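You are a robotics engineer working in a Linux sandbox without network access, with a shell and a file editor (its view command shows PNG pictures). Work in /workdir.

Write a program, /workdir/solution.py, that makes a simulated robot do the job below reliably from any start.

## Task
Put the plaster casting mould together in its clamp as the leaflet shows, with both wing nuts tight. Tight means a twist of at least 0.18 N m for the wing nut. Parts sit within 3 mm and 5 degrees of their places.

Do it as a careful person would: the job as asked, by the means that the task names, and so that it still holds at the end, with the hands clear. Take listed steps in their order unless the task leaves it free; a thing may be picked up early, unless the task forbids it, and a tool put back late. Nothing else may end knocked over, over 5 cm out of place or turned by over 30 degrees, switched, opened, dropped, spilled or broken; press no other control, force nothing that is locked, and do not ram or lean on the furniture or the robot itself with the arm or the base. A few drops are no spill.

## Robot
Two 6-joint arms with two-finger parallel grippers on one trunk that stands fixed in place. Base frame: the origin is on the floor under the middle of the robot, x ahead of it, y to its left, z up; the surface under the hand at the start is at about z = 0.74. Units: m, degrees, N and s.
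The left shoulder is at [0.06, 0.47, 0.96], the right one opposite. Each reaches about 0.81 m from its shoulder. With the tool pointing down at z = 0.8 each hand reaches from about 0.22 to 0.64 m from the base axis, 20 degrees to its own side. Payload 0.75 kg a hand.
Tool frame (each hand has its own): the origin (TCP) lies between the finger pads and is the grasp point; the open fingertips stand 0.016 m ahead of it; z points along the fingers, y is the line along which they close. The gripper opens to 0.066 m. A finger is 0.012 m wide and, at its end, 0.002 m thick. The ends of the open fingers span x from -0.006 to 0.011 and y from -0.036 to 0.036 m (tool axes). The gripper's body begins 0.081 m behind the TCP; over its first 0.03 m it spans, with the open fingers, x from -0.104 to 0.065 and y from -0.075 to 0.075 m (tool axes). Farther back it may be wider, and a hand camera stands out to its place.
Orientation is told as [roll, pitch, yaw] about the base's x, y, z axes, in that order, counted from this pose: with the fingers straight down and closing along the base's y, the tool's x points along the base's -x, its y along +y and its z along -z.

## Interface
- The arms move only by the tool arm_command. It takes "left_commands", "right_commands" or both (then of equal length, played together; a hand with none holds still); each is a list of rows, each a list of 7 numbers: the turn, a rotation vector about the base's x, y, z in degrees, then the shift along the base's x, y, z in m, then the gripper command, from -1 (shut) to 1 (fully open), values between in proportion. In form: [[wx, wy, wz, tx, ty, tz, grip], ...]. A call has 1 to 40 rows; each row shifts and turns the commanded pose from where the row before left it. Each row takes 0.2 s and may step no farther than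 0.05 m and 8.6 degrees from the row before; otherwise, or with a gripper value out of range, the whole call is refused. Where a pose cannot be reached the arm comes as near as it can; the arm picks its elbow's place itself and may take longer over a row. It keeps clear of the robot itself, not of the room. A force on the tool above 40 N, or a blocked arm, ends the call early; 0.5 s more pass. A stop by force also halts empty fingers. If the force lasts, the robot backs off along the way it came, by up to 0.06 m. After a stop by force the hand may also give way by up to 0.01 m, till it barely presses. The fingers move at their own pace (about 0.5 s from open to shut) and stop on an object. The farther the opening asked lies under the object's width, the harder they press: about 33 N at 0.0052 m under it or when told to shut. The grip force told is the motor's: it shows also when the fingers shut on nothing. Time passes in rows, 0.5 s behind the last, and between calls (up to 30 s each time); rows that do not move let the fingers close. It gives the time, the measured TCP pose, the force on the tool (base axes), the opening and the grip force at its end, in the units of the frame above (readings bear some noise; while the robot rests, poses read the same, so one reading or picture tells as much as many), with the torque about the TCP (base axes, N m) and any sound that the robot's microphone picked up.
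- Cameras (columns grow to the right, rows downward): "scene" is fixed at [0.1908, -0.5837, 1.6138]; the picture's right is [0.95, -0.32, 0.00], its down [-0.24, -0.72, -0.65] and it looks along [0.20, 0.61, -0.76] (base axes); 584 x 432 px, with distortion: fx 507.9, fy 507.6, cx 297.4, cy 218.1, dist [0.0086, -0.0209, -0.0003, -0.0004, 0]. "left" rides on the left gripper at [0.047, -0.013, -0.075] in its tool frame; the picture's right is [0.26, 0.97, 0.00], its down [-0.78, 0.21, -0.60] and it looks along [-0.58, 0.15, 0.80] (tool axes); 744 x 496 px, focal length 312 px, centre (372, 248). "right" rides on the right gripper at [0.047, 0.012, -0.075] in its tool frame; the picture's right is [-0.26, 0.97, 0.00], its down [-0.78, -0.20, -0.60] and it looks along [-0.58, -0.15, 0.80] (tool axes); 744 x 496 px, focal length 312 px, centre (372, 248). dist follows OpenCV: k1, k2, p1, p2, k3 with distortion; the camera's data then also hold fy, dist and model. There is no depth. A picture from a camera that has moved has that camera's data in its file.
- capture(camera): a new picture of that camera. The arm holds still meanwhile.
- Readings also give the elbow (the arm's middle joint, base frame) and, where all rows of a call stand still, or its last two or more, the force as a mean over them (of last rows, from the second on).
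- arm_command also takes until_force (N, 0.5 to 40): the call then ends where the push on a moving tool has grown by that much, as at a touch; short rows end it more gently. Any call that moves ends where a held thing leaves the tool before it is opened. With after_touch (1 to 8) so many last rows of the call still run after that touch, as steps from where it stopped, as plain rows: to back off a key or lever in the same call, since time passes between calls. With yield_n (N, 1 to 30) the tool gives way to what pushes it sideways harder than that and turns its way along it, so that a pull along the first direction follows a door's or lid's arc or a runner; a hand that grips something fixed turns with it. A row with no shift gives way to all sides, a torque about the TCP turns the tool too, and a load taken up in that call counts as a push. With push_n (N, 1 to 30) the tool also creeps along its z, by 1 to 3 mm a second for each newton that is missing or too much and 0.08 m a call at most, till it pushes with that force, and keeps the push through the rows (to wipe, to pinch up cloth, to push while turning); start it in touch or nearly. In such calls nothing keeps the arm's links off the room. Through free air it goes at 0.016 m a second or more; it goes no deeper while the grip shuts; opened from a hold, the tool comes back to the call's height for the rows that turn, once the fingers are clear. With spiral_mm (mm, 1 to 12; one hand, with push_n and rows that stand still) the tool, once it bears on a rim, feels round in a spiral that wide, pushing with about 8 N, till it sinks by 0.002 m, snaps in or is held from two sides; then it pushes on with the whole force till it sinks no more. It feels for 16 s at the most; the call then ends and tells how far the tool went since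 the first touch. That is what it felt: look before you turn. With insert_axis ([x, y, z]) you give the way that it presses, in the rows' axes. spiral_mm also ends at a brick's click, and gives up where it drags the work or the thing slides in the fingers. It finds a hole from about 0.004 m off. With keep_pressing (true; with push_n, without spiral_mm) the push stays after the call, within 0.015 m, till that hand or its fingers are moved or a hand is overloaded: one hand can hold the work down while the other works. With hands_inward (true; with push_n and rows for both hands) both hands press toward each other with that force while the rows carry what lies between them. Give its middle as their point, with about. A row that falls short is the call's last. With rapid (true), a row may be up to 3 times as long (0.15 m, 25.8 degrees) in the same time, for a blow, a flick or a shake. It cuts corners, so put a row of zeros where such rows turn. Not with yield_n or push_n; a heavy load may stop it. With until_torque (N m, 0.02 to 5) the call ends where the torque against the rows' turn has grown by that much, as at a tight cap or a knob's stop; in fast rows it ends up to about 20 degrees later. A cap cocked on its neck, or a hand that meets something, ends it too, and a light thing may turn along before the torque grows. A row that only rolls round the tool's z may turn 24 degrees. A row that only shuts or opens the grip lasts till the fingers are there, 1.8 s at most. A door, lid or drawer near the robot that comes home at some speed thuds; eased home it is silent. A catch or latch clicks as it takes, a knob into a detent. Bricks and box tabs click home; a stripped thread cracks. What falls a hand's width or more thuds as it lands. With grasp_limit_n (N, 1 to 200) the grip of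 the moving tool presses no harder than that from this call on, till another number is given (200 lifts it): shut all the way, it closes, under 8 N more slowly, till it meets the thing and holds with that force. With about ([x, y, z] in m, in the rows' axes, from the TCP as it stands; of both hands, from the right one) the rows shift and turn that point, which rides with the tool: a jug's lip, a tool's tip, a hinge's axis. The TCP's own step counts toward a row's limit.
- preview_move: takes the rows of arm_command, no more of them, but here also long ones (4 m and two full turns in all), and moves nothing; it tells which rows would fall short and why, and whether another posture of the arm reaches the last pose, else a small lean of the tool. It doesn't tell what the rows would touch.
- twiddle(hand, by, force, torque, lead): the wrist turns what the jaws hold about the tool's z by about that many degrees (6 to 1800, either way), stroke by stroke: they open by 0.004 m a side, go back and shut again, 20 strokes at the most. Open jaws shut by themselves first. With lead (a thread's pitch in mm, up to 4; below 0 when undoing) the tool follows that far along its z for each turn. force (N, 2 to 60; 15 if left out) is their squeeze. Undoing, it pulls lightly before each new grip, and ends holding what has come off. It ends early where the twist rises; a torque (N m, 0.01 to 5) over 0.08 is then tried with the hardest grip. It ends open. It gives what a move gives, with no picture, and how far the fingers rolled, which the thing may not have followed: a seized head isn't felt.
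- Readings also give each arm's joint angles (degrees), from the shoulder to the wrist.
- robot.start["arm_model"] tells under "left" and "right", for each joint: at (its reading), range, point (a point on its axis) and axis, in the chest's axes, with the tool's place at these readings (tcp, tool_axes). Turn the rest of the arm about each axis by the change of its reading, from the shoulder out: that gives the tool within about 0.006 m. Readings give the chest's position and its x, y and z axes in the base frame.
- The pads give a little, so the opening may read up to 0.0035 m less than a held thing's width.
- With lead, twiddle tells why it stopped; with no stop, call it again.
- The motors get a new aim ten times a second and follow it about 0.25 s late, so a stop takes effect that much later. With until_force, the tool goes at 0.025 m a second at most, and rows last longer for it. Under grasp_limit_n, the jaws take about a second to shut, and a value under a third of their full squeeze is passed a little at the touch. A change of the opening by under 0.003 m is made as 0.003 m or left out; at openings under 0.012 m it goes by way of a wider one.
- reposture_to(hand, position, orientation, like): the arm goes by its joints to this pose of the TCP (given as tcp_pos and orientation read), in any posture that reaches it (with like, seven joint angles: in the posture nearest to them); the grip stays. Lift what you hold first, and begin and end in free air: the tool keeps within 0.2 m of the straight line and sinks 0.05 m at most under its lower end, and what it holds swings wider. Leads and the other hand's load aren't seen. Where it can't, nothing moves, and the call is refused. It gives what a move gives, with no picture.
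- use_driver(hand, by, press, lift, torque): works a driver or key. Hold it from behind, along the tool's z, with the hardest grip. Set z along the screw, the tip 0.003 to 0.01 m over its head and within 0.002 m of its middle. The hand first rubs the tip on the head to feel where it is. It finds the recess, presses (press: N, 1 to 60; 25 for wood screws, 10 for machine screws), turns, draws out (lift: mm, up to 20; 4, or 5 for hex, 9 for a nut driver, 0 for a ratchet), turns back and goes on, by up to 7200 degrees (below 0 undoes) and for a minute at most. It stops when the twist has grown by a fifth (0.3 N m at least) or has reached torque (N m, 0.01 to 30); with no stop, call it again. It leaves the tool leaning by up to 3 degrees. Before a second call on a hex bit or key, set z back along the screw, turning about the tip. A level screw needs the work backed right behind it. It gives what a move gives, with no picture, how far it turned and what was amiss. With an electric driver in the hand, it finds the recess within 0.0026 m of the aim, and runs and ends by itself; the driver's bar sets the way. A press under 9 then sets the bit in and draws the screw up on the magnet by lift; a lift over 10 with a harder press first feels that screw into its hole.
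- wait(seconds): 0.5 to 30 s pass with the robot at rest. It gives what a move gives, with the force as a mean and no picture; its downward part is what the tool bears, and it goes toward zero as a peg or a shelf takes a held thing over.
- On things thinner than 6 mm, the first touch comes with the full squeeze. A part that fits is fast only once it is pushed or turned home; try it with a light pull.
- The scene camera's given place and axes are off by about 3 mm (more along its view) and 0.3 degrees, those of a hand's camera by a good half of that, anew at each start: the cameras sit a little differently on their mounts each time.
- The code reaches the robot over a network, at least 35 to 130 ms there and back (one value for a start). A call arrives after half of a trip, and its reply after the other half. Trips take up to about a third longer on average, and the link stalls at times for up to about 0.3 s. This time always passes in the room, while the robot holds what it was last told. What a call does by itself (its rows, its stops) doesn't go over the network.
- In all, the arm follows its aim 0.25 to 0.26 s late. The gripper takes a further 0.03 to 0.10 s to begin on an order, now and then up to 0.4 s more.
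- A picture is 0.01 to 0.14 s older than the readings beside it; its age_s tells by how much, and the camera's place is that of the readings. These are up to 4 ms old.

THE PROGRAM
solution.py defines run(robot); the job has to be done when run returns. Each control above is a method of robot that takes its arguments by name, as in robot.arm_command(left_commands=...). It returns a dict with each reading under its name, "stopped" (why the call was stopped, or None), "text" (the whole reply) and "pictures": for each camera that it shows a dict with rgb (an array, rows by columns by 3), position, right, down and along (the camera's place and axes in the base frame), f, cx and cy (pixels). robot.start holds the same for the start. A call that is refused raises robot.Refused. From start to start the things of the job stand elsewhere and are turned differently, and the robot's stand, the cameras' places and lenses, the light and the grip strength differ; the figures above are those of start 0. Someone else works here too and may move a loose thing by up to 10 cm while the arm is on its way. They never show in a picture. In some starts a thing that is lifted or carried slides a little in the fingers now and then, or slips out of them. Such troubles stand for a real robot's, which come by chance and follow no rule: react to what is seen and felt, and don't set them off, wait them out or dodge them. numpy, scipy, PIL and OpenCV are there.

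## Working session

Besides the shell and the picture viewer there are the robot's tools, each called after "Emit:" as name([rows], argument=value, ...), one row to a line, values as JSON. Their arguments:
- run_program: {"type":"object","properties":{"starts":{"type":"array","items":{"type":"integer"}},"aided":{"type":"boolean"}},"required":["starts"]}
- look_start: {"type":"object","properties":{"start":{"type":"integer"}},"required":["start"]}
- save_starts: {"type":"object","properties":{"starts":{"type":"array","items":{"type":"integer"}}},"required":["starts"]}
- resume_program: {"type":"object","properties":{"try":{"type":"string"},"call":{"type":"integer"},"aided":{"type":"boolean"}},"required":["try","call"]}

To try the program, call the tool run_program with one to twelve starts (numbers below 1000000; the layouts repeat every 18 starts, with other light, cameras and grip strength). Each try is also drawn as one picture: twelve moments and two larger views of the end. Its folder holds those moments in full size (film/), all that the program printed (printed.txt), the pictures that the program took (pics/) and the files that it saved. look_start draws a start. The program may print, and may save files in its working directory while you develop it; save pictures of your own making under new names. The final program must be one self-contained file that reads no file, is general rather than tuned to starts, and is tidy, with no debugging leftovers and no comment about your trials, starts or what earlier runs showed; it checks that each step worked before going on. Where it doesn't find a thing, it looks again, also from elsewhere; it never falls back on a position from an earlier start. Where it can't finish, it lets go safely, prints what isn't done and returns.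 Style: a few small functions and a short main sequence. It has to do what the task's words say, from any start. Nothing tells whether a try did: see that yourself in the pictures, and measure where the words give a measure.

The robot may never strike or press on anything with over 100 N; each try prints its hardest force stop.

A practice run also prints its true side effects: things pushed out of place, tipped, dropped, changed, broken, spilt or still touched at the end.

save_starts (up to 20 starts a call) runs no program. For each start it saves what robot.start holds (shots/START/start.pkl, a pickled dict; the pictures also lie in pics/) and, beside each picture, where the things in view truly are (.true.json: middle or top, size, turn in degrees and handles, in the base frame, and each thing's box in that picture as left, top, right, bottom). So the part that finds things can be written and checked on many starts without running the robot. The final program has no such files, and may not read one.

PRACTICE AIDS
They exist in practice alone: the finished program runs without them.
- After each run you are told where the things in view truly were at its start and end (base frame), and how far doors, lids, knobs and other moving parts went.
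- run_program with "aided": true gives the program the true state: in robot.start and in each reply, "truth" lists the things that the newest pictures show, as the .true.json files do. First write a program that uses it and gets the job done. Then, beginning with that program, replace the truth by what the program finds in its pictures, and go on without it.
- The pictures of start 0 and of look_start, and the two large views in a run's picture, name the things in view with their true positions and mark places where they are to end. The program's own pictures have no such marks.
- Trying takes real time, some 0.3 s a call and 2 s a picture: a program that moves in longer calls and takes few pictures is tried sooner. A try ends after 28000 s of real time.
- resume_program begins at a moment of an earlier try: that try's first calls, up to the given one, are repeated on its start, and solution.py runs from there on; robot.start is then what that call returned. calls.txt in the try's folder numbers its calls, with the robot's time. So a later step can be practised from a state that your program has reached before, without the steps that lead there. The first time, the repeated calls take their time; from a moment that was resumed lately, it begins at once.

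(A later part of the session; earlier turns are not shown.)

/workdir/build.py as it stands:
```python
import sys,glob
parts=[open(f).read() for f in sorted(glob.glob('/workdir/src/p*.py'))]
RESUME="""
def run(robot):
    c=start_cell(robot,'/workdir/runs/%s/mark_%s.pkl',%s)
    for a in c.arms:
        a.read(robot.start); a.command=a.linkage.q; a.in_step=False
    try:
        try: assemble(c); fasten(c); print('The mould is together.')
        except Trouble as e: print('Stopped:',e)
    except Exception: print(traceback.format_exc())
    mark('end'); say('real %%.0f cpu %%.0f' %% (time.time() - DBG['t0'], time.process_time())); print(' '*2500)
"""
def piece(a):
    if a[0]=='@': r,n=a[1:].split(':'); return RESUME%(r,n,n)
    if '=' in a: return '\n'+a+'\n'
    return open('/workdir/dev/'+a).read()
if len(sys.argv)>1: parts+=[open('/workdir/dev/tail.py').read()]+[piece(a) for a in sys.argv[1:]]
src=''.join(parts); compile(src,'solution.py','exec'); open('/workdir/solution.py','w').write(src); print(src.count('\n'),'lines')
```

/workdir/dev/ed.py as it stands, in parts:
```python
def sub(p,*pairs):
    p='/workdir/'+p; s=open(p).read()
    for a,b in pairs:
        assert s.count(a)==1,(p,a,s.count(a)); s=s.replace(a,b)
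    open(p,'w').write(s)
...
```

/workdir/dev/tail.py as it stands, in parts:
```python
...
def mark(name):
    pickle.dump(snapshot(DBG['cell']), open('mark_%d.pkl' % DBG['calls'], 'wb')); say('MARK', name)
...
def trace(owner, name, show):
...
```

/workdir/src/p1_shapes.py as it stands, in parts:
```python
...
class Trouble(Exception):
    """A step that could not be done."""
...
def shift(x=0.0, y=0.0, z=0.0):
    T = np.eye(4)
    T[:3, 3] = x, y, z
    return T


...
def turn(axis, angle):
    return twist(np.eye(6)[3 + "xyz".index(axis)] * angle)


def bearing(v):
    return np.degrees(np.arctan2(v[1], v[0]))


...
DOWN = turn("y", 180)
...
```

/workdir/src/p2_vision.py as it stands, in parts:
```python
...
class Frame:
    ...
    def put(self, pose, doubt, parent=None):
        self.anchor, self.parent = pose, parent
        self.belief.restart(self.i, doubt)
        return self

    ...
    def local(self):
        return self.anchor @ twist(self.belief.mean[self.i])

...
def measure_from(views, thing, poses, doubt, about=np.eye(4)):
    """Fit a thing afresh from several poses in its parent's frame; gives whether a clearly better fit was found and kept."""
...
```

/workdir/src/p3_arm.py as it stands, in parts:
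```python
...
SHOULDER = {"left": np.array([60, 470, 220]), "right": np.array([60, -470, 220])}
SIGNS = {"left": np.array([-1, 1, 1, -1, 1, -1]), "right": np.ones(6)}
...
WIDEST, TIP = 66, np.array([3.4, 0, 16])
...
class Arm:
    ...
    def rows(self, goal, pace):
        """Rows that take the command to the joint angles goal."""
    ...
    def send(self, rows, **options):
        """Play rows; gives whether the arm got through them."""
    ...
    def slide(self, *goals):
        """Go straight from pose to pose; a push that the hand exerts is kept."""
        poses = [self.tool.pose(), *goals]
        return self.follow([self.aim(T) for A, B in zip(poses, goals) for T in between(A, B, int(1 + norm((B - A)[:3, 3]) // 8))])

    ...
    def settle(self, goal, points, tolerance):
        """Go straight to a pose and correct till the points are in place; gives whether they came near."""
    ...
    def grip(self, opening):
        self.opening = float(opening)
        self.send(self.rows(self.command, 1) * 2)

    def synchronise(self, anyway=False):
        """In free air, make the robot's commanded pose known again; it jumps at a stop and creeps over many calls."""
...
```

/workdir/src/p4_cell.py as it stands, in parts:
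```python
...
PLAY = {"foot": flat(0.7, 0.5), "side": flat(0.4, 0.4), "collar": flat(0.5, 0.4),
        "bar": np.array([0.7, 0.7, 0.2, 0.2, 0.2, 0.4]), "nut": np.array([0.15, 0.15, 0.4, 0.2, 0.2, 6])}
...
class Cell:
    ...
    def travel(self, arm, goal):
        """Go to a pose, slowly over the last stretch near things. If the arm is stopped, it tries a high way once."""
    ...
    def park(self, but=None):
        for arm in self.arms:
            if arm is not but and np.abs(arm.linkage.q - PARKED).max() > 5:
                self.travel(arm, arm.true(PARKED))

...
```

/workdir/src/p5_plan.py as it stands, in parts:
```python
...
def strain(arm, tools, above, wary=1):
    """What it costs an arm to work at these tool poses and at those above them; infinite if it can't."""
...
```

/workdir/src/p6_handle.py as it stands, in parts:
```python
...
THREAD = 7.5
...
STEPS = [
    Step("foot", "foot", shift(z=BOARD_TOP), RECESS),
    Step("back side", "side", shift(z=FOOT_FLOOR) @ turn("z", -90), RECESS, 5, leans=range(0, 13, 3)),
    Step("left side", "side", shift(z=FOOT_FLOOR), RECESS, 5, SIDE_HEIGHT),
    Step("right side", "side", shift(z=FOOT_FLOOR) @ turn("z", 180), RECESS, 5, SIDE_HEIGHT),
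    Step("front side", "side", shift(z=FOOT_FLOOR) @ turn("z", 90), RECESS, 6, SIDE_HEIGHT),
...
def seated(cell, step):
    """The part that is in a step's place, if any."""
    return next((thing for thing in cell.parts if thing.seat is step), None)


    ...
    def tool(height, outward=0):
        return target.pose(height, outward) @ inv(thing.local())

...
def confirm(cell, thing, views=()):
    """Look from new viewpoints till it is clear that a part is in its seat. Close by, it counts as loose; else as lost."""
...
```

```bash
cd /workdir/dev; cat full.py t25.py t27.py; cat tail.py | head -120
```

```text
_run = run
trace(Cell, '__init__', lambda o, n, t, c, r: DBG.update(cell=c))
trace(Cell, 'survey', lambda o, n, t, c: mark('surveyed'))
def run(robot):
    try: _run(Spy(robot))
    except Exception: print(traceback.format_exc())
    mark('end'); say('real %.0f cpu %.0f' % (time.time() - DBG['t0'], time.process_time()))
_run2 = run
def run(robot):
    _run2(robot); print(' ' * 2500)
# total true rotation of both nuts, stroke by stroke in the tightening
import sys,glob,pickle,re,numpy as np
for d in sorted(sum((glob.glob('/workdir/runs/%03d_start%s'%(int(a.split('.')[0]),(a.split('.')+['*'])[1])) for a in sys.argv[1:]),[])):
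    L=open(d+'/printed.txt').read().split('\n'); tot={}; last={}; out=[]; on=False; Ts=[]; n=None; k=0
    for l in L:
        m=re.match(r'\[(\d+) \d+s\] +(.*)',l)
        if not m: continue
        t=m[2]
        if t.startswith('look'): n=int(t.split()[1])
        if t.startswith('SPANNER'):
            on=True; k+=1; side=t.split()[1][0]
            if k>2: out.append('| '+side.upper())
        if t.startswith('roll'): Ts.append((float(t.split()[3]),float(t.split()[5])))
        if on and t.startswith(('SPANNER','REL')):
            tr=[x for x in pickle.load(open(d+'/look_%03d.pkl'%n,'rb'))['truth'] or []]; bar=[x for x in tr if 'bar' in x['name']]
            for x in tr:
                if 'nut' in x['name'] and bar:
                    s='l' if x['centre'][1]>bar[0]['centre'][1] else 'r'
                    if s in last: dd=(last[s]-x['yaw']+40)%360-40; tot[s]=tot.get(s,0)+dd
                    last[s]=x['yaw']
            if t.startswith('REL'):
                if k>2 and Ts: out.append('%d+%d=%d(%.2f%s)'%(tot.get('l',0),tot.get('r',0),tot.get('l',0)+tot.get('r',0),max(x[0] for x in Ts),'P' if Ts[-1][1]>26 else ''))
            Ts=[]
    if on: print(d[-12:],' '.join(out),'\n')
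# tightening strokes with a tilted hand: tilt, roll at contact, peak torque, lag behind the fingers
import sys,glob,re,numpy as np
rows=[]; down=[]
for d in sorted(sum((glob.glob('/workdir/runs/%03d_start%s'%(int(a.split('.')[0]),(a.split('.')+['*'])[1])) for a in sys.argv[1:]),[])):
    R=[]
    for l in open(d+'/printed.txt').read().split('\n'):
        m=re.match(r'\[(\d+) \d+s\] +(.*)',l)
        if not m: continue
        t=m[2].split()
        if t[0]=='SPANNER': tilt=int(t[6]); count=float(t[10]); R=[]
        if t[0]=='roll': R.append((float(t[1]),float(t[3]),float(t[5]),float(m[2].split('at [')[1].strip(']').split()[2])))
        if t[0]=='REL':
            c=float(t[10]); met=float(t[2])
            if len(R)>1: rows.append((tilt,(met+90)%180-90,max(r[1] for r in R),R[-1][0]-met,c-count,max(r[2] for r in R),R[0][3],R[-1][3],c,d[-3:],m[1]))
            elif R: down.append((tilt,(met+90)%180-90,R[-1][0]-met,c-count))
            count=c; R=[]
for r in sorted(r for r in rows if r[0]>10): print('t%d met %4.0f  T %.2f pushed %3.0f turned %3.0f w %.1f z %.1f->%.1f count %.0f %s:%s'%r)
for lo,hi in ((0,8),(9,20),(21,40)):
    D=np.array([x for x in down if lo<=x[0]<=hi])
    print(lo,hi,[(a,np.round((D[:,2]-D[:,3])[(D[:,1]>=a)&(D[:,1]<a+30)]).astype(int).tolist() if lo else round(np.mean((D[:,2]-D[:,3])[(D[:,1]>=a)&(D[:,1]<a+30)]))) for a in range(-90,90,30)])

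# ======== development only
import pickle, time, os, sys, traceback
np.set_printoptions(linewidth=200, suppress=True, precision=1)
DBG = dict(n=0, calls=0, cell=None, t0=time.time(), truth=None)
def frames_of(c): return c.things + [f for a in c.arms for f in (a.linkage, a.tool, a.fingers, a.camera)] + [c.scene]
def snapshot(c):
    F = frames_of(c); ix = lambda f: None if f is None else F.index(f)
    enc = lambda v: ('frame', ix(v)) if isinstance(v, Frame) else ('step', v.name) if isinstance(v, Step) else v
    keep = lambda o, skip: {k: enc(v) for k, v in vars(o).items() if k not in skip and k != 'failures'}
    return dict(mean=c.belief.mean.copy(), cov=c.belief.cov.copy(), frames=[keep(f, ('belief', 'shape')) for f in F],
                arms=[keep(a, ('robot', 'reply', 'view')) for a in c.arms])
def restore(c, s):
    F = frames_of(c); dec = lambda v: F[v[1]] if isinstance(v, tuple) and len(v) == 2 and isinstance(v[0], str) and v[0] == 'frame' else next(x for x in STEPS if v[1].startswith(x.name)) if isinstance(v, tuple) and len(v) == 2 and isinstance(v[0], str) and v[0] == 'step' else v
    c.belief.mean, c.belief.cov = s['mean'].copy(), s['cov'].copy()
    for o, d in list(zip(F, s['frames'])) + list(zip(c.arms, s['arms'])): vars(o).update({k: dec(v) for k, v in d.items()})
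    for a in c.arms: a.fingers.shape = fingers(round(a.width, 1))
def say(*a): print('[%d %.0fs]' % (DBG['calls'], DBG.get('time', 0)), *a, flush=True)
def mark(name):
    pickle.dump(snapshot(DBG['cell']), open('mark_%d.pkl' % DBG['calls'], 'wb')); say('MARK', name)
class Spy:
    def __init__(s, r): s.r, s.start, s.Refused = r, r.start, getattr(r, 'Refused', Exception)
    def __getattr__(s, name):
        def call(**k):
            DBG['calls'] += 1; out = getattr(s.r, name)(**k)
            if 'time_s' in out: DBG['time'] = out['time_s']
            if out.get('truth'): DBG['truth'] = out['truth']
            if name == 'capture': DBG['pic'] = out['pictures'][k['camera']]
            else:
                if out.get('stopped'): say('STOPPED', out['stopped'])
                for l in out['text'].split('\n'):
                    if any(w in l.lower() for w in ('sound', 'short', 'heard')): say('TEXT', l[:200])
            return out
        return call
_look = Cell.look
def look_dbg(self, arm=None, seek=()):
    before = snapshot(self); t = time.process_time()
    pre = arm and arm.camera.pose()
    view = _look(self, arm, seek); DBG['n'] += 1
    pickle.dump(dict(pic=DBG['pic'], before=before, after=snapshot(self), hand=arm and arm.hand, seek=list(seek), truth=DBG['truth']), open('look_%03d.pkl' % DBG['n'], 'wb'))
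    say('look', DBG['n'], arm.hand if arm else 'scene', ' '.join('%s%s' % (t.kind[:2], '?' if t.lost else '') + ('%.0f' % (t.score * 100) if t.score is not None else '') for t in self.things if t.score is not None or t.lost),
        '' if not arm else 'jump %s' % untwist(inv(pre) @ arm.camera.pose()), '%.1fs' % (time.process_time() - t))
    return view
Cell.look = look_dbg
def start_cell(robot, resume=None, calls=0):
    robot = Spy(robot); DBG['calls'] = calls
    if resume: robot.start = pickle.load(open('/workdir/shots/0/start.pkl', 'rb'))
    c = DBG['cell'] = Cell(robot)
    if resume:
        restore(c, pickle.load(open(resume, 'rb')))
        for a in c.arms: a.reply = robot.r.start
    return c
def trace(owner, name, show):
    f = owner[name] if isinstance(owner, dict) else getattr(owner, name)
    def g(*a, **k):
        c0 = DBG['calls']; t = time.process_time(); out = f(*a, **k)
        try: msg = show(out, DBG['calls'] - c0, time.process_time() - t, *a, **k)
        except Exception as e: msg = 'trace error %r' % e
        if msg: say(msg)
        return out
    if isinstance(owner, dict): owner[name] = g
    else: setattr(owner, name, g)
def gdesc(g): return 't%d s%d l%d w%d' % (g.tilt, g.slant, g.lean, g.width)
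G_ = globals()
trace(G_, 'plan', lambda m, n, t, *a: 'NO PLAN' if not m else 'PLAN %s at %s %s %s cost %.1f %s margin %d %.1fs' % (m.thing.kind, m.thing.middle(), m.arm.hand, gdesc(m.grasp), m.cost, 'seat' if m.targets[0].step else 'SPOT', a[0].margin, t))
trace(G_, 'pick', lambda ok, n, t, c, m: 'PICK %s %s %s w %.1f' % (m.thing.kind, m.arm.hand, gdesc(m.grasp), m.arm.width) + (' in hand %s score %.2f' % (untwist(m.thing.local() @ m.grasp.pose), m.thing.score or -1)))
trace(Arm, 'settle', lambda o, n, t, a, goal, pts, tol: '  settle %d calls miss %s max %.1f q %s' % (n, (a.miss(goal, pts) / LEVEL).mean(0), norm(a.miss(goal, pts), axis=1).max(), a.linkage.q.round()))
def held(ok, n, t, c, a, watched=False, poses=()):
    th = a.load; T = DBG.get('target'); tr = [np.array(x['centre']) * 1000 - [0, 0, 740] - th.middle() for x in DBG['truth'] or [] if th.kind in x['name']]
    return '  held w %.1f sc %s %s' % (a.width, th.score, untwist(th.local() @ DOWN)) + (' off %s rot %s' % (offsets(th, T.pose()).mean(0), untwist(th.pose() @ inv(T.pose()))[3:]) if T else '') + (' err %s' % -min(tr, key=norm) if tr else '')
trace(G_, 'check_hold', held)
def truth_of(*names): return [(round(x['centre'][2] * 1000 - 740), x['yaw'], x['tilt']) for x in DBG['truth'] or [] if any(n in x['name'] for n in names)]
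trace(Spanner, '__init__', lambda o, n, t, s, c, nut: 'SPANNER %s %s tilt %d gap %.2f count %d' % (nut.seat.name, s.arm.hand, s.tilt, s.nut.local()[2, 3] - 130, nut.turned))
trace(Spanner, 'run_down', lambda o, n, t, s: mark('down'))
trace(Spanner, 'release', lambda o, n, t, s, met: 'REL met %.0f gap %.2f yaw %.0f behind %.0f count %.0f %s' % (met, s.nut.local()[2, 3] - 130, bearing(s.nut.local()[:, 0]) % 180, o, s.nut.turned, truth_of('nut', 'bar')))
trace(Spanner, 'roll_to', lambda o, n, t, s, *a, **k: s.arm.width < 40 and 'roll %.0f T %.2f w %.1f lag %s at %s' % (s.roll(), s.torque(), s.arm.width, (s.arm.command - s.arm.linkage.q).round(1), carry(s.arm.tool.pose(), PIVOT[0]) - s.nut.pose()[:3, 3]))
def truth_near(th):
    m=th.middle(); L=[x for x in DBG['truth'] or [] if th.kind in x['name']]
    if not L: return None
    x=min(L,key=lambda x:norm(np.array(x['centre'][:2])*1000-m[:2]))
    return (np.array(x['centre'])*1000-[0,0,740]).round().tolist(), x['yaw'], x['tilt']
def lie(c,th):
    P=th.pose(); m=th.middle(); S=SHOULDER[c.nearest_arm(m).hand]
    return '%s%s at %s %s r %.0f dir %.0f'%(th.kind,' LOST'*bool(th.lost),m.round(),'up' if not tipped(P) else 'back' if P[2,1]<0 else 'ridge',norm((m-S)[:2]),(bearing(-P[:3,2] if tipped(P) else P[:3,1])-bearing(m-S))%360)
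_rescue=rescue
def rescue(c,th):
    say('RESCUE',lie(c,th)); ok=_rescue(c,th); say('RESCUED',ok,'' if th.anchor is None else lie(c,th)); mark('rescued'); return ok
trace(G_,'roll_up',lambda o,n,t,c,th,b:'ROLL %s cost %.1f opening %d tool z %s'%(b.arm.hand,b.cost,b.opening,(b.path[0][:3,2]*100).round()))
trace(G_,'shove',lambda o,n,t,c,th,b:'SHOVE %s cost %.1f %s -> %s tilt %.0f'%(b.arm.hand,b.cost,carry(b.path[0],TIP).round(),carry(b.path[-1],TIP).round(),np.degrees(np.arccos(min(1,-b.path[0][2,2])))))
trace(G_,'shoving',lambda o,n,t,c,th,now:'shoving now %.1f %.0fs'%(now,t))
_place = place
def place(cell, arm, target):
    DBG['target'] = target; th = arm.load; say('PLACE', th.kind, target.step.name if target.step else 'spot', untwist(target.local), 'cost %.1f' % target.cost); _place(cell, arm, target)
    if arm.load: say('RETARGET'); return
    say('PLACED', th.kind, 'off', untwist(inv(target.pose()) @ th.pose()), 'score %.2f' % (th.score or -1), 'UNSEATED' * bool(target.step and not th.seat)); mark('placed'); DBG['target'] = None
_send0 = Arm.send
def send_dbg(self, rows, **o):
    cmd = self.command.copy(); ok = _send0(self, rows, **o)
    if not ok and not self.reply['stopped'] and 'push_n' not in o: say('TEXT astray', cmd, self.linkage.q, np.array(self.reply[self.hand + '_joint angles']), len(rows))
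    return ok
Arm.send = send_dbg
trace(G_, 'confirm', lambda o, n, t, c, th, views=(): (n or not th.seat) and 'TEXT confirm %s %d calls -> %s' % (th.kind, n, th.seat.name if th.seat else 'lost' if th.lost else 'loose'))
```

```bash
cd /workdir/dev; python t27.py 69; python t25.py 69.127 69.133 69.125 69.123; grep -n "SPANNER" ../runs/069_start*/printed.txt | awk '{print $1,$4,$7,$9}' | sed 's/printed.txt:[0-9]*:\[[0-9]*//' | sort -u
```

```text
t13 met  -84  T 0.20 pushed  50 turned  52 w 19.8 z 3.3->4.2 count 2181 127:813
t13 met  -33  T 0.28 pushed  49 turned  40 w 20.5 z 3.8->8.5 count 2221 127:857
t13 met    6  T 0.53 pushed  48 turned  39 w 20.3 z 4.1->5.0 count 2259 127:902
t13 met   44  T 0.68 pushed  14 turned   5 w 19.4 z 8.4->8.6 count 2264 127:943
t13 met   49  T 0.82 pushed  13 turned   4 w 20.5 z 4.6->3.6 count 2267 127:983
t13 met   52  T 0.50 pushed  50 turned   3 w 23.8 z 2.6->2.8 count 2270 127:1029
t13 met   55  T 0.40 pushed   8 turned   3 w 19.4 z 2.3->2.4 count 2273 127:1067
t13 met   59  T 0.92 pushed  13 turned   1 w 22.4 z 8.8->8.7 count 2274 127:1108
t13 met   60  T 0.95 pushed  14 turned   1 w 22.1 z 4.8->6.0 count 2275 127:1145
t13 met   61  T 0.79 pushed   9 turned   0 w 21.8 z 3.1->2.9 count 2275 127:1178
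t13 met   62  T 1.00 pushed  13 turned   1 w 23.3 z 5.4->5.5 count 2276 127:1217
t13 met   63  T 0.68 pushed  24 turned  15 w 21.5 z 5.3->2.6 count 2291 127:1257
t13 met   78  T 0.63 pushed  50 turned   1 w 24.4 z 4.4->9.8 count 2291 127:1304
t13 met   79  T 0.82 pushed  18 turned   1 w 22.9 z 4.7->4.9 count 2292 127:1342
t13 met   79  T 0.97 pushed  12 turned   2 w 23.4 z 6.6->6.3 count 2292 127:1421
t13 met   80  T 0.49 pushed   7 turned   0 w 20.3 z 2.3->3.8 count 2291 127:1384
t16 met  -11  T 0.34 pushed  49 turned  40 w 20.4 z 6.5->10.2 count 2244 125:745
t16 met   29  T 0.60 pushed  49 turned  36 w 21.8 z 4.0->3.8 count 2279 125:791
t16 met   66  T 0.23 pushed   4 turned   1 w 20.4 z 3.6->4.1 count 2279 125:821
t19 met  -87  T 0.35 pushed  49 turned  35 w 20.9 z 4.7->5.8 count 2155 129:757
t19 met  -82  T 0.18 pushed  50 turned  73 w 18.2 z 4.3->4.5 count 2204 125:700
t19 met  -79  T 0.46 pushed  49 turned  44 w 20.9 z 5.3->8.6 count 2176 123:750
t19 met  -53  T 0.61 pushed  49 turned  33 w 22.4 z 5.6->12.0 count 2188 129:803
t19 met  -37  T 0.54 pushed  49 turned  41 w 22.0 z 7.2->9.1 count 2217 123:794
t19 met  -22  T 0.72 pushed  34 turned  13 w 23.8 z 6.9->7.4 count 2200 129:839
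t19 met    3  T 0.34 pushed  49 turned  34 w 22.9 z 3.8->4.2 count 2250 123:834
t19 met   38  T 0.55 pushed  50 turned  37 w 21.5 z 4.3->3.3 count 2287 123:883
t19 met   66  T 0.22 pushed   5 turned   1 w 20.4 z 4.4->4.8 count 2279 125:854
t19 met   68  T 0.20 pushed   7 turned   3 w 20.6 z 4.6->5.0 count 2282 125:884
t19 met   72  T 0.72 pushed   8 turned   1 w 21.1 z 6.1->6.4 count 2282 125:917
t19 met   77  T 0.51 pushed  49 turned   0 w 23.8 z 6.4->7.8 count 2287 123:921
t28 met  -89  T 0.13 pushed  50 turned -17 w 19.4 z 7.0->11.5 count 2107 127:790
t28 met  -73  T 0.25 pushed  29 turned   1 w 20.5 z 8.5->9.7 count 2140 127:1092
t28 met  -73  T 0.25 pushed  49 turned   0 w 20.5 z 8.5->9.4 count 2140 127:1051
t28 met  -73  T 0.32 pushed  49 turned   1 w 22.9 z 8.7->10.1 count 2140 127:1130
t28 met  -72  T 0.69 pushed  13 turned   2 w 19.2 z 5.9->6.7 count 2142 127:1161
t28 met  -71  T 0.15 pushed  50 turned   2 w 20.2 z 12.2->4.0 count 2143 127:1202
t28 met  -70  T 0.10 pushed  49 turned   1 w 17.8 z 14.3->14.8 count 2143 127:1369
t28 met  -70  T 0.23 pushed  49 turned   1 w 19.8 z 7.9->11.3 count 2143 127:1239
t28 met  -70  T 0.26 pushed  49 turned   1 w 23.1 z 8.1->11.3 count 2143 127:1326
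t28 met  -70  T 0.30 pushed  49 turned   0 w 23.0 z 7.1->11.0 count 2142 127:1282
t28 met  -70  T 0.66 pushed  43 turned   6 w 24.7 z 6.6->9.9 count 2148 127:1406
t28 met  -65  T 0.13 pushed  49 turned   4 w 19.8 z 6.6->4.1 count 2152 127:1444
t28 met   43  T 0.24 pushed  49 turned  31 w 19.9 z 6.3->6.0 count 2109 127:927
t28 met   50  T 0.20 pushed  50 turned  -6 w 20.4 z 6.0->4.8 count 2079 127:879
t28 met   73  T 0.18 pushed  50 turned -21 w 21.1 z 4.9->10.2 count 2085 127:835
t28 met   76  T 0.24 pushed  50 turned  -1 w 22.0 z 6.5->8.5 count 2108 127:966
t28 met   76  T 0.38 pushed  49 turned  32 w 21.5 z 6.3->6.8 count 2140 127:1007
t34 met  -64  T 0.48 pushed  48 turned  29 w 21.5 z 8.7->15.2 count 2170 133:887
t34 met  -43  T 0.48 pushed  49 turned  36 w 21.5 z 13.0->20.9 count 2205 133:930
t34 met  -12  T 0.41 pushed  49 turned  41 w 19.2 z 8.1->9.0 count 2245 133:966
t34 met   34  T 0.28 pushed  24 turned  13 w 20.4 z 7.6->7.9 count 2258 133:996
t34 met   49  T 0.44 pushed  49 turned  37 w 20.4 z 8.7->6.6 count 2294 133:1036
t34 met   88  T 0.39 pushed  50 turned   8 w 22.2 z 6.7->10.6 count 2302 133:1072
0 8 [(-90, 9), (-60, 7), (-30, 9), (0, 6), (30, 7), (60, 11)]
9 20 [(-90, [8, 3, 23, 7, 10, 4, 14, 13, 3, 8, 45, 13, 14, 13, 19, 16, 11]), (-60, [9, 11, 8, 5, 6, 4, 7, 45, 7, 14, 14, 11, 19]), (-30, [8, 65, 62, 7, 10, 5, 30, 8, 8, 8, 13]), (0, [11, 6, 3, 3, 2, 10]), (30, [5, 61, 8, 8, 4, 13, 12, 14, 14]), (60, [25, 126, 104, 112, 45, 6, 80, 8, 6, 11, 80, 99, 15])]
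21 40 [(-90, [54, 44, 53, 45, 49, 134, 157, 5, 6]), (-60, [72, 29, 33, 18, 38, 127, 87, 20, 54, 7, 15]), (-30, [50, 10, 63, 118]), (0, [11, 4, 62, 50, 93, 48, 64, 38, 85, 43]), (30, [28, 66, 62, 27, 40]), (60, [76, 120, 15, 100, 14, 25, 83, 40, 28, -3])]
069_start123 | R 2143+2536=4679(0.46) | L 2182+2536=4718(0.46) | R 2182+2577=4759(0.54) | L 2187+2577=4764(0.81) | R 2186+2611=4797(0.34) | L 2226+2611=4837(0.35) | R 2225+2647=4872(0.55) | L 2226+2647=4873(2.15) | R 2226+2648=4874(0.51) 

069_start125 | R 2130+2204=4334(0.18) | L 2171+2204=4375(0.21) | R 2171+2244=4415(0.34) | L 2208+2244=4452(0.59) | R 2208+2279=4487(0.60) | L 2210+2279=4489(0.67) | R 2210+2279=4489(0.23) | L 2212+2279=4491(0.69) | R 2212+2281=4493(0.22) | L 2213+2281=4494(0.73) | R 2213+2284=4497(0.20) | L 2214+2284=4498(0.71) | R 2214+2286=4500(0.72) 

069_start127 | R 2130+2108=4238(0.13) | L 2182+2108=4290(0.20) | R 2181+2087=4268(0.18) | L 2221+2087=4308(0.28) | R 2221+2081=4302(0.20) | L 2259+2081=4340(0.53) | R 2258+2111=4369(0.24) | L 2263+2111=4374(0.68) | R 2263+2111=4374(0.24) | L 2267+2110=4377(0.82) | R 2266+2143=4409(0.38) | L 2269+2143=4412(0.50) | R 2269+2142=4411(0.25) | L 2273+2142=4415(0.40) | L | R | R 2273+2142=4415(0.25) | L 2274+2142=4416(0.92) | R 2274+2143=4417(0.32) | L 2275+2143=4418(0.95) | R 2275+2145=4420(0.69) | L 2275+2145=4420(0.79) | R 2275+2146=4421(0.15) | L 2277+2146=4423(1.00) | R 2277+2146=4423(0.23) | L 2292+2146=4438(0.68) | R 2292+2146=4438(0.30) | L 2293+2146=4439(0.63) | R 2293+2146=4439(0.26) | L 2293+2146=4439(0.82) | L | R | R 2293+2146=4439(0.10) | L 2293+2146=4439(0.49) | R 2292+2151=4443(0.66) | L 2293+2151=4444(0.97) | R 2292+2155=4447(0.13) 

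069_start133 | R 2133+2167=4300(0.48) | L 2179+2167=4346(0.34) | R 2179+2201=4380(0.48) | L 2192+2201=4393(0.69) | R 2191+2241=4432(0.41) | L 2192+2241=4433(0.74) | R 2192+2255=4447(0.28) | L 2195+2255=4450(1.16) | R 2194+2291=4485(0.44) | L 2195+2291=4486(1.43) | R 2195+2299=4494(0.39) 

../runs/069_start122/ left left 4
../runs/069_start122/ right left 4
../runs/069_start123/ left left 4
../runs/069_start123/ right right 19
../runs/069_start124/ left left 4
../runs/069_start124/ right left 4
../runs/069_start125/ left left 4
../runs/069_start125/ right right 16
../runs/069_start125/ right right 19
../runs/069_start126/ left left 4
../runs/069_start126/ right right 4
../runs/069_start127/ left left 13
../runs/069_start127/ right right 28
../runs/069_start128/ left left 4
../runs/069_start128/ right right 4
../runs/069_start129/ left left 19
../runs/069_start129/ right right 4
../runs/069_start130/ left left 4
../runs/069_start130/ right left 4
../runs/069_start131/ left left 4
../runs/069_start131/ right right 4
../runs/069_start132/ left left 4
../runs/069_start132/ right right 4
../runs/069_start133/ left left 7
../runs/069_start133/ right left 34
```

```bash
cd /workdir; cat runs/06*/printed.txt | grep STOPPED | sed 's/^\[[^]]*\]//; s/[0-9.]\+/N/g' | sort | uniq -c; grep -n '"nut"' src/p1_shapes.py; grep -n "ROD" src/p1_shapes.py; cat dev/ed.py; grep -n "turned" src/*.py | grep -v p7
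```

```text
      1  STOPPED stopped (left hand): the force on the tool passed its limit at N N (the readings are from after the stop); the commanded pose is now the measured one
      1  STOPPED stopped (right hand): the held thing left the tool; the commanded pose is now the measured one
      9  STOPPED stopped in row N (left hand): the force on the tool passed its limit at N N (the readings are from after the stop); the commanded pose is now the measured one
    102  STOPPED stopped in row N (left hand): the held thing left the tool; the commanded pose is now the measured one
     11  STOPPED stopped in row N (left hand): the torque grew by the amount asked; the commanded pose is now the measured one
      7  STOPPED stopped in row N (right hand): the force on the tool passed its limit at N N (the readings are from after the stop); the commanded pose is now the measured one
     53  STOPPED stopped in row N (right hand): the held thing left the tool; the commanded pose is now the measured one
      7  STOPPED stopped in row N (right hand): the torque grew by the amount asked; the commanded pose is now the measured one
      2  STOPPED the grip shut on nothing
192:    "nut": Shape(
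169:ROD_Y, ROD_TOP = 85, 145
177:        *[cone(3.6, 3.6, 24.8, ROD_TOP - 0.5, STEEL, y=y, n=24) for y in (ROD_Y, -ROD_Y)],
178:        *[cone(7.3, 7.3, BOARD_TOP, 24.8, STEEL, y=y, n=6) for y in (ROD_Y, -ROD_Y)], step=4),
191:        cone(14.9, 14.9, 0, BAR_HEIGHT), *[cone(4.6, 4.6, 0, BAR_HEIGHT, y=y, n=16) for y in (ROD_Y, -ROD_Y)]])),
def sub(p,*pairs):
    p='/workdir/'+p; s=open(p).read()
    for a,b in pairs:
        assert s.count(a)==1,(p,a,s.count(a)); s=s.replace(a,b)
    open(p,'w').write(s)
def cut(p,a,b,new):
    p='/workdir/'+p; s=open(p).read(); i=s.index(a); j=s.index(b,i) if b else len(s); open(p,'w').write(s[:i]+new+s[j:])
src/p2_vision.py:76:        self.failures, self.regrasps, self.turned = Counter(), 0, 0
src/p2_vision.py:82:        """It may have slid and turned. A tipped nut may lie askew, and so may a part that is perched on another."""
src/p6_handle.py:53:    """See how the part lies in the hand, with the other hand's camera too if it watches; it may have slid or turned."""
src/p6_handle.py:125:    """Bring the held part down into its place, unless it has turned in the hand so that this is out of reach.
src/p6_handle.py:173:    thing.seat, thing.lost, thing.fell, thing.turned = target.step, False, False, 0
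src/p6_handle.py:270:            raise Trouble(f"the {move.thing.kind} has turned too far in the hand")
src/p6z_tipped.py:79:        shift(x, y, z) @ turn("z", heading) @ turn("y", -tilt) @ turn("z", roll + turned) @ DOWN @ shift(*-TIP)
src/p6z_tipped.py:80:        for x, y, z, turned in way], 0) for tilt in range(0, 56, 11) for roll in (0, -90, 90, 180)])
```

```bash
cd /workdir; cp -r src old/src_069; cat > src/p7_nuts.py <<'EOF'


# ---------------------------------------------------------------- the wing nuts

PITCH, SINK = 1.25, 4
PASSING, SPINNING, TIGHTENING = 52, 22, 19
PIVOT = np.array([[0, 0, TIP[2]]])
LAST_ROLL, BEST_ROLL, BACKLASH, LONG_STROKE, SHORT_STROKE = 165, -15, 38, 155, 52
SNUG, TIGHT = 0.3, 0.65


class Spanner:
    """Turns a wing nut by pushing on its wings with both fingertips, which works with a tilted hand too."""

    def __init__(self, cell, nut):
        self.cell, self.nut, self.withstood = cell, nut, 0
        for self.tilt, self.arm in product(range(4, 50, 3), cell.arms):
            if np.isfinite(strain(self.arm, self.pose(), self.pose(raised=True))):
                return
        raise Trouble(f"the {nut.seat.name} is out of reach")

    def pose(self, roll=0, raised=False):
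        point = self.nut.pose()[:3, 3] + [0, 0, 6 + self.tilt / 12 + raised * (20 + 0.4 * self.tilt)]
        return (shift(*point) @ turn("z", bearing(point - SHOULDER[self.arm.hand])) @ turn("y", -self.tilt) @ DOWN
                @ turn("z", roll) @ shift(*-PIVOT[0]))

    def roll(self):
        return SIGNS[self.arm.hand][5] * self.arm.linkage.q[5]

    def roll_to(self, roll, **options):
        goal = np.r_[self.arm.command[:5], SIGNS[self.arm.hand][5] * roll]
        self.arm.send(self.arm.rows(goal, 1), **options)

    def torque(self):
        return -self.arm.tool.pose()[:3, 2] @ self.arm.reply[self.arm.hand + "_torque"]

    def to_go(self):
        """How far the nut has to turn till it meets the bar; beyond that, it clamps the mould."""
        return 360 * THREAD / PITCH - self.nut.turned

    def contact(self):
        """The roll at which the fingertips will meet the wings."""
        wings = bearing(inv(self.pose())[:3, :3] @ self.nut.pose()[:3, 1])
        return (wings + LAST_ROLL) % 180 - LAST_ROLL + BACKLASH

    def head_start(self):
        """How far beyond the bar to run the first nut, so that a tilted hand has a good purchase on its wings there."""
        def awkward(past):
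            return max(0, abs((self.contact() + self.to_go() + past - BEST_ROLL + 90) % 180 - 90) - 30)

        return min(range(55, 136, 5), key=lambda past: past + awkward(past) * self.tilt / 10)

    def look(self):
        """See where the nut is; it may have turned by any angle."""
        view, nut = self.cell.look(self.arm), self.nut
        if nut.score is not None and nut.score < 0.7:
            measure_from([view], nut, [nut.local() @ turn("z", a) for a in range(0, 180, 15)], PLAY["nut"])
            if nut.score < 0.2:
                raise Trouble(f"the {nut.seat.name} is not to be seen on its rod")

    def approach(self):
        self.cell.park(but=self.arm)
        self.arm.opening = PASSING
        self.cell.travel(self.arm, self.pose(raised=True))
        self.look()

    def engage(self, opening):
        """Set the fingertips between the wings; gives the roll at which they will meet them."""
        met = self.contact()
        self.roll_to(met - BACKLASH)
        self.arm.settle(self.pose(met - BACKLASH), PIVOT, 1.3)
        self.arm.grip(opening)
        return met

    def release(self, met):
        """Rise clear of the wings and look; gives how far the nut has turned."""
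        nut, pushed = self.nut, max(0, self.roll() - met)
        before = bearing(nut.local()[:, 0])
        nut.put(nut.seat.pose @ shift(z=-PITCH * (nut.turned + pushed) / 360) @ turn("z", before - pushed),
                PLAY["nut"], self.cell.clamp)
        self.arm.opening = PASSING
        self.arm.slide(self.pose(self.roll() - 8, raised=True))
        self.arm.synchronise()
        self.look()
        turned = (before - bearing(nut.local()[:, 0]) - pushed / 2 + 90) % 180 - 90 + pushed / 2
        nut.turned += turned
        return turned

    def run_down(self, leading):
        """Spin the nut down with little twist: the leading one a little beyond the bar, the other just short of it."""
        self.approach()
        stalled = 0
        for _ in range(40):
            left = self.to_go() + (self.head_start() if leading else -20)
            if left < 20 or stalled > 3:
                break
            met = self.engage(SPINNING)
            self.roll_to(min(LAST_ROLL, met + min(LONG_STROKE, left + 25 * stalled)), until_torque=SNUG)
            stalled = stalled + 1 if self.release(met) < 10 else 0
        if self.to_go() > 400:
            raise Trouble(f"the {self.nut.seat.name} does not run down its thread")

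    def tighten(self):
        """Make one short stroke in small steps. If the nut stays put, note the twist that it has withstood."""
        self.approach()
        met, peak = self.engage(TIGHTENING), 0
        self.arm.slide(shift(z=-SINK) @ self.arm.tool.pose())
        for roll in np.arange(met, met + SHORT_STROKE + 1, 4):
            self.roll_to(roll)
            peak = max(peak, self.torque())
            if peak > TIGHT or "force" in (self.arm.reply["stopped"] or ""):
                break
        self.withstood = peak if self.release(met) < 15 else 0

    def holds(self):
        """A tilted hand may slip off the wings short of the full twist; then the nut must be well beyond the bar."""
        return self.withstood > 0 and self.to_go() < (10 if self.withstood > TIGHT else -40)


def fasten(cell):
    """Run both nuts down, the one that is harder to reach first, and tighten them by turns; gives whether both hold."""
    spanners = sorted((Spanner(cell, seated(cell, step)) for step in STEPS[-2:]), key=lambda spanner: -spanner.tilt)
    try:
        for spanner in spanners:
            spanner.run_down(leading=spanner is spanners[0])
        for spanner in spanners[::-1] * 7:
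            spanner.tighten()
            if all(s.holds() for s in spanners) and any(s.withstood > TIGHT for s in spanners):
                return True
    except Trouble as trouble:
        print(f"Trying again, since {trouble}.")
        confirm(cell, spanner.nut)
    return False
EOF
cd dev; python - <<'EOF'
from ed import *
sub('dev/tail.py',
("trace(Spanner, '__init__', lambda o, n, t, s, c, nut: 'SPANNER %s %s tilt %d gap %.2f count %d' % (nut.seat.name, s.arm.hand, s.tilt, s.nut.local()[2, 3] - 130, nut.turned))",
 "trace(Spanner, 'approach', lambda o, n, t, s: 'SPANNER %s %s tilt %d gap %.2f count %d head %d' % (s.nut.seat.name, s.arm.hand, s.tilt, s.nut.local()[2, 3] - 130, s.nut.turned, s.head_start()))"),
("trace(Spanner, 'run_down', lambda o, n, t, s: mark('down'))","trace(Spanner, 'run_down', lambda o, n, t, s, leading: mark('down'))"),
("behind %.0f count","turned %.0f count"))
EOF
cd ..; grep -n "to_go" src/*.py | grep -v p7; python build.py full.py
```

```text
2013 lines
```

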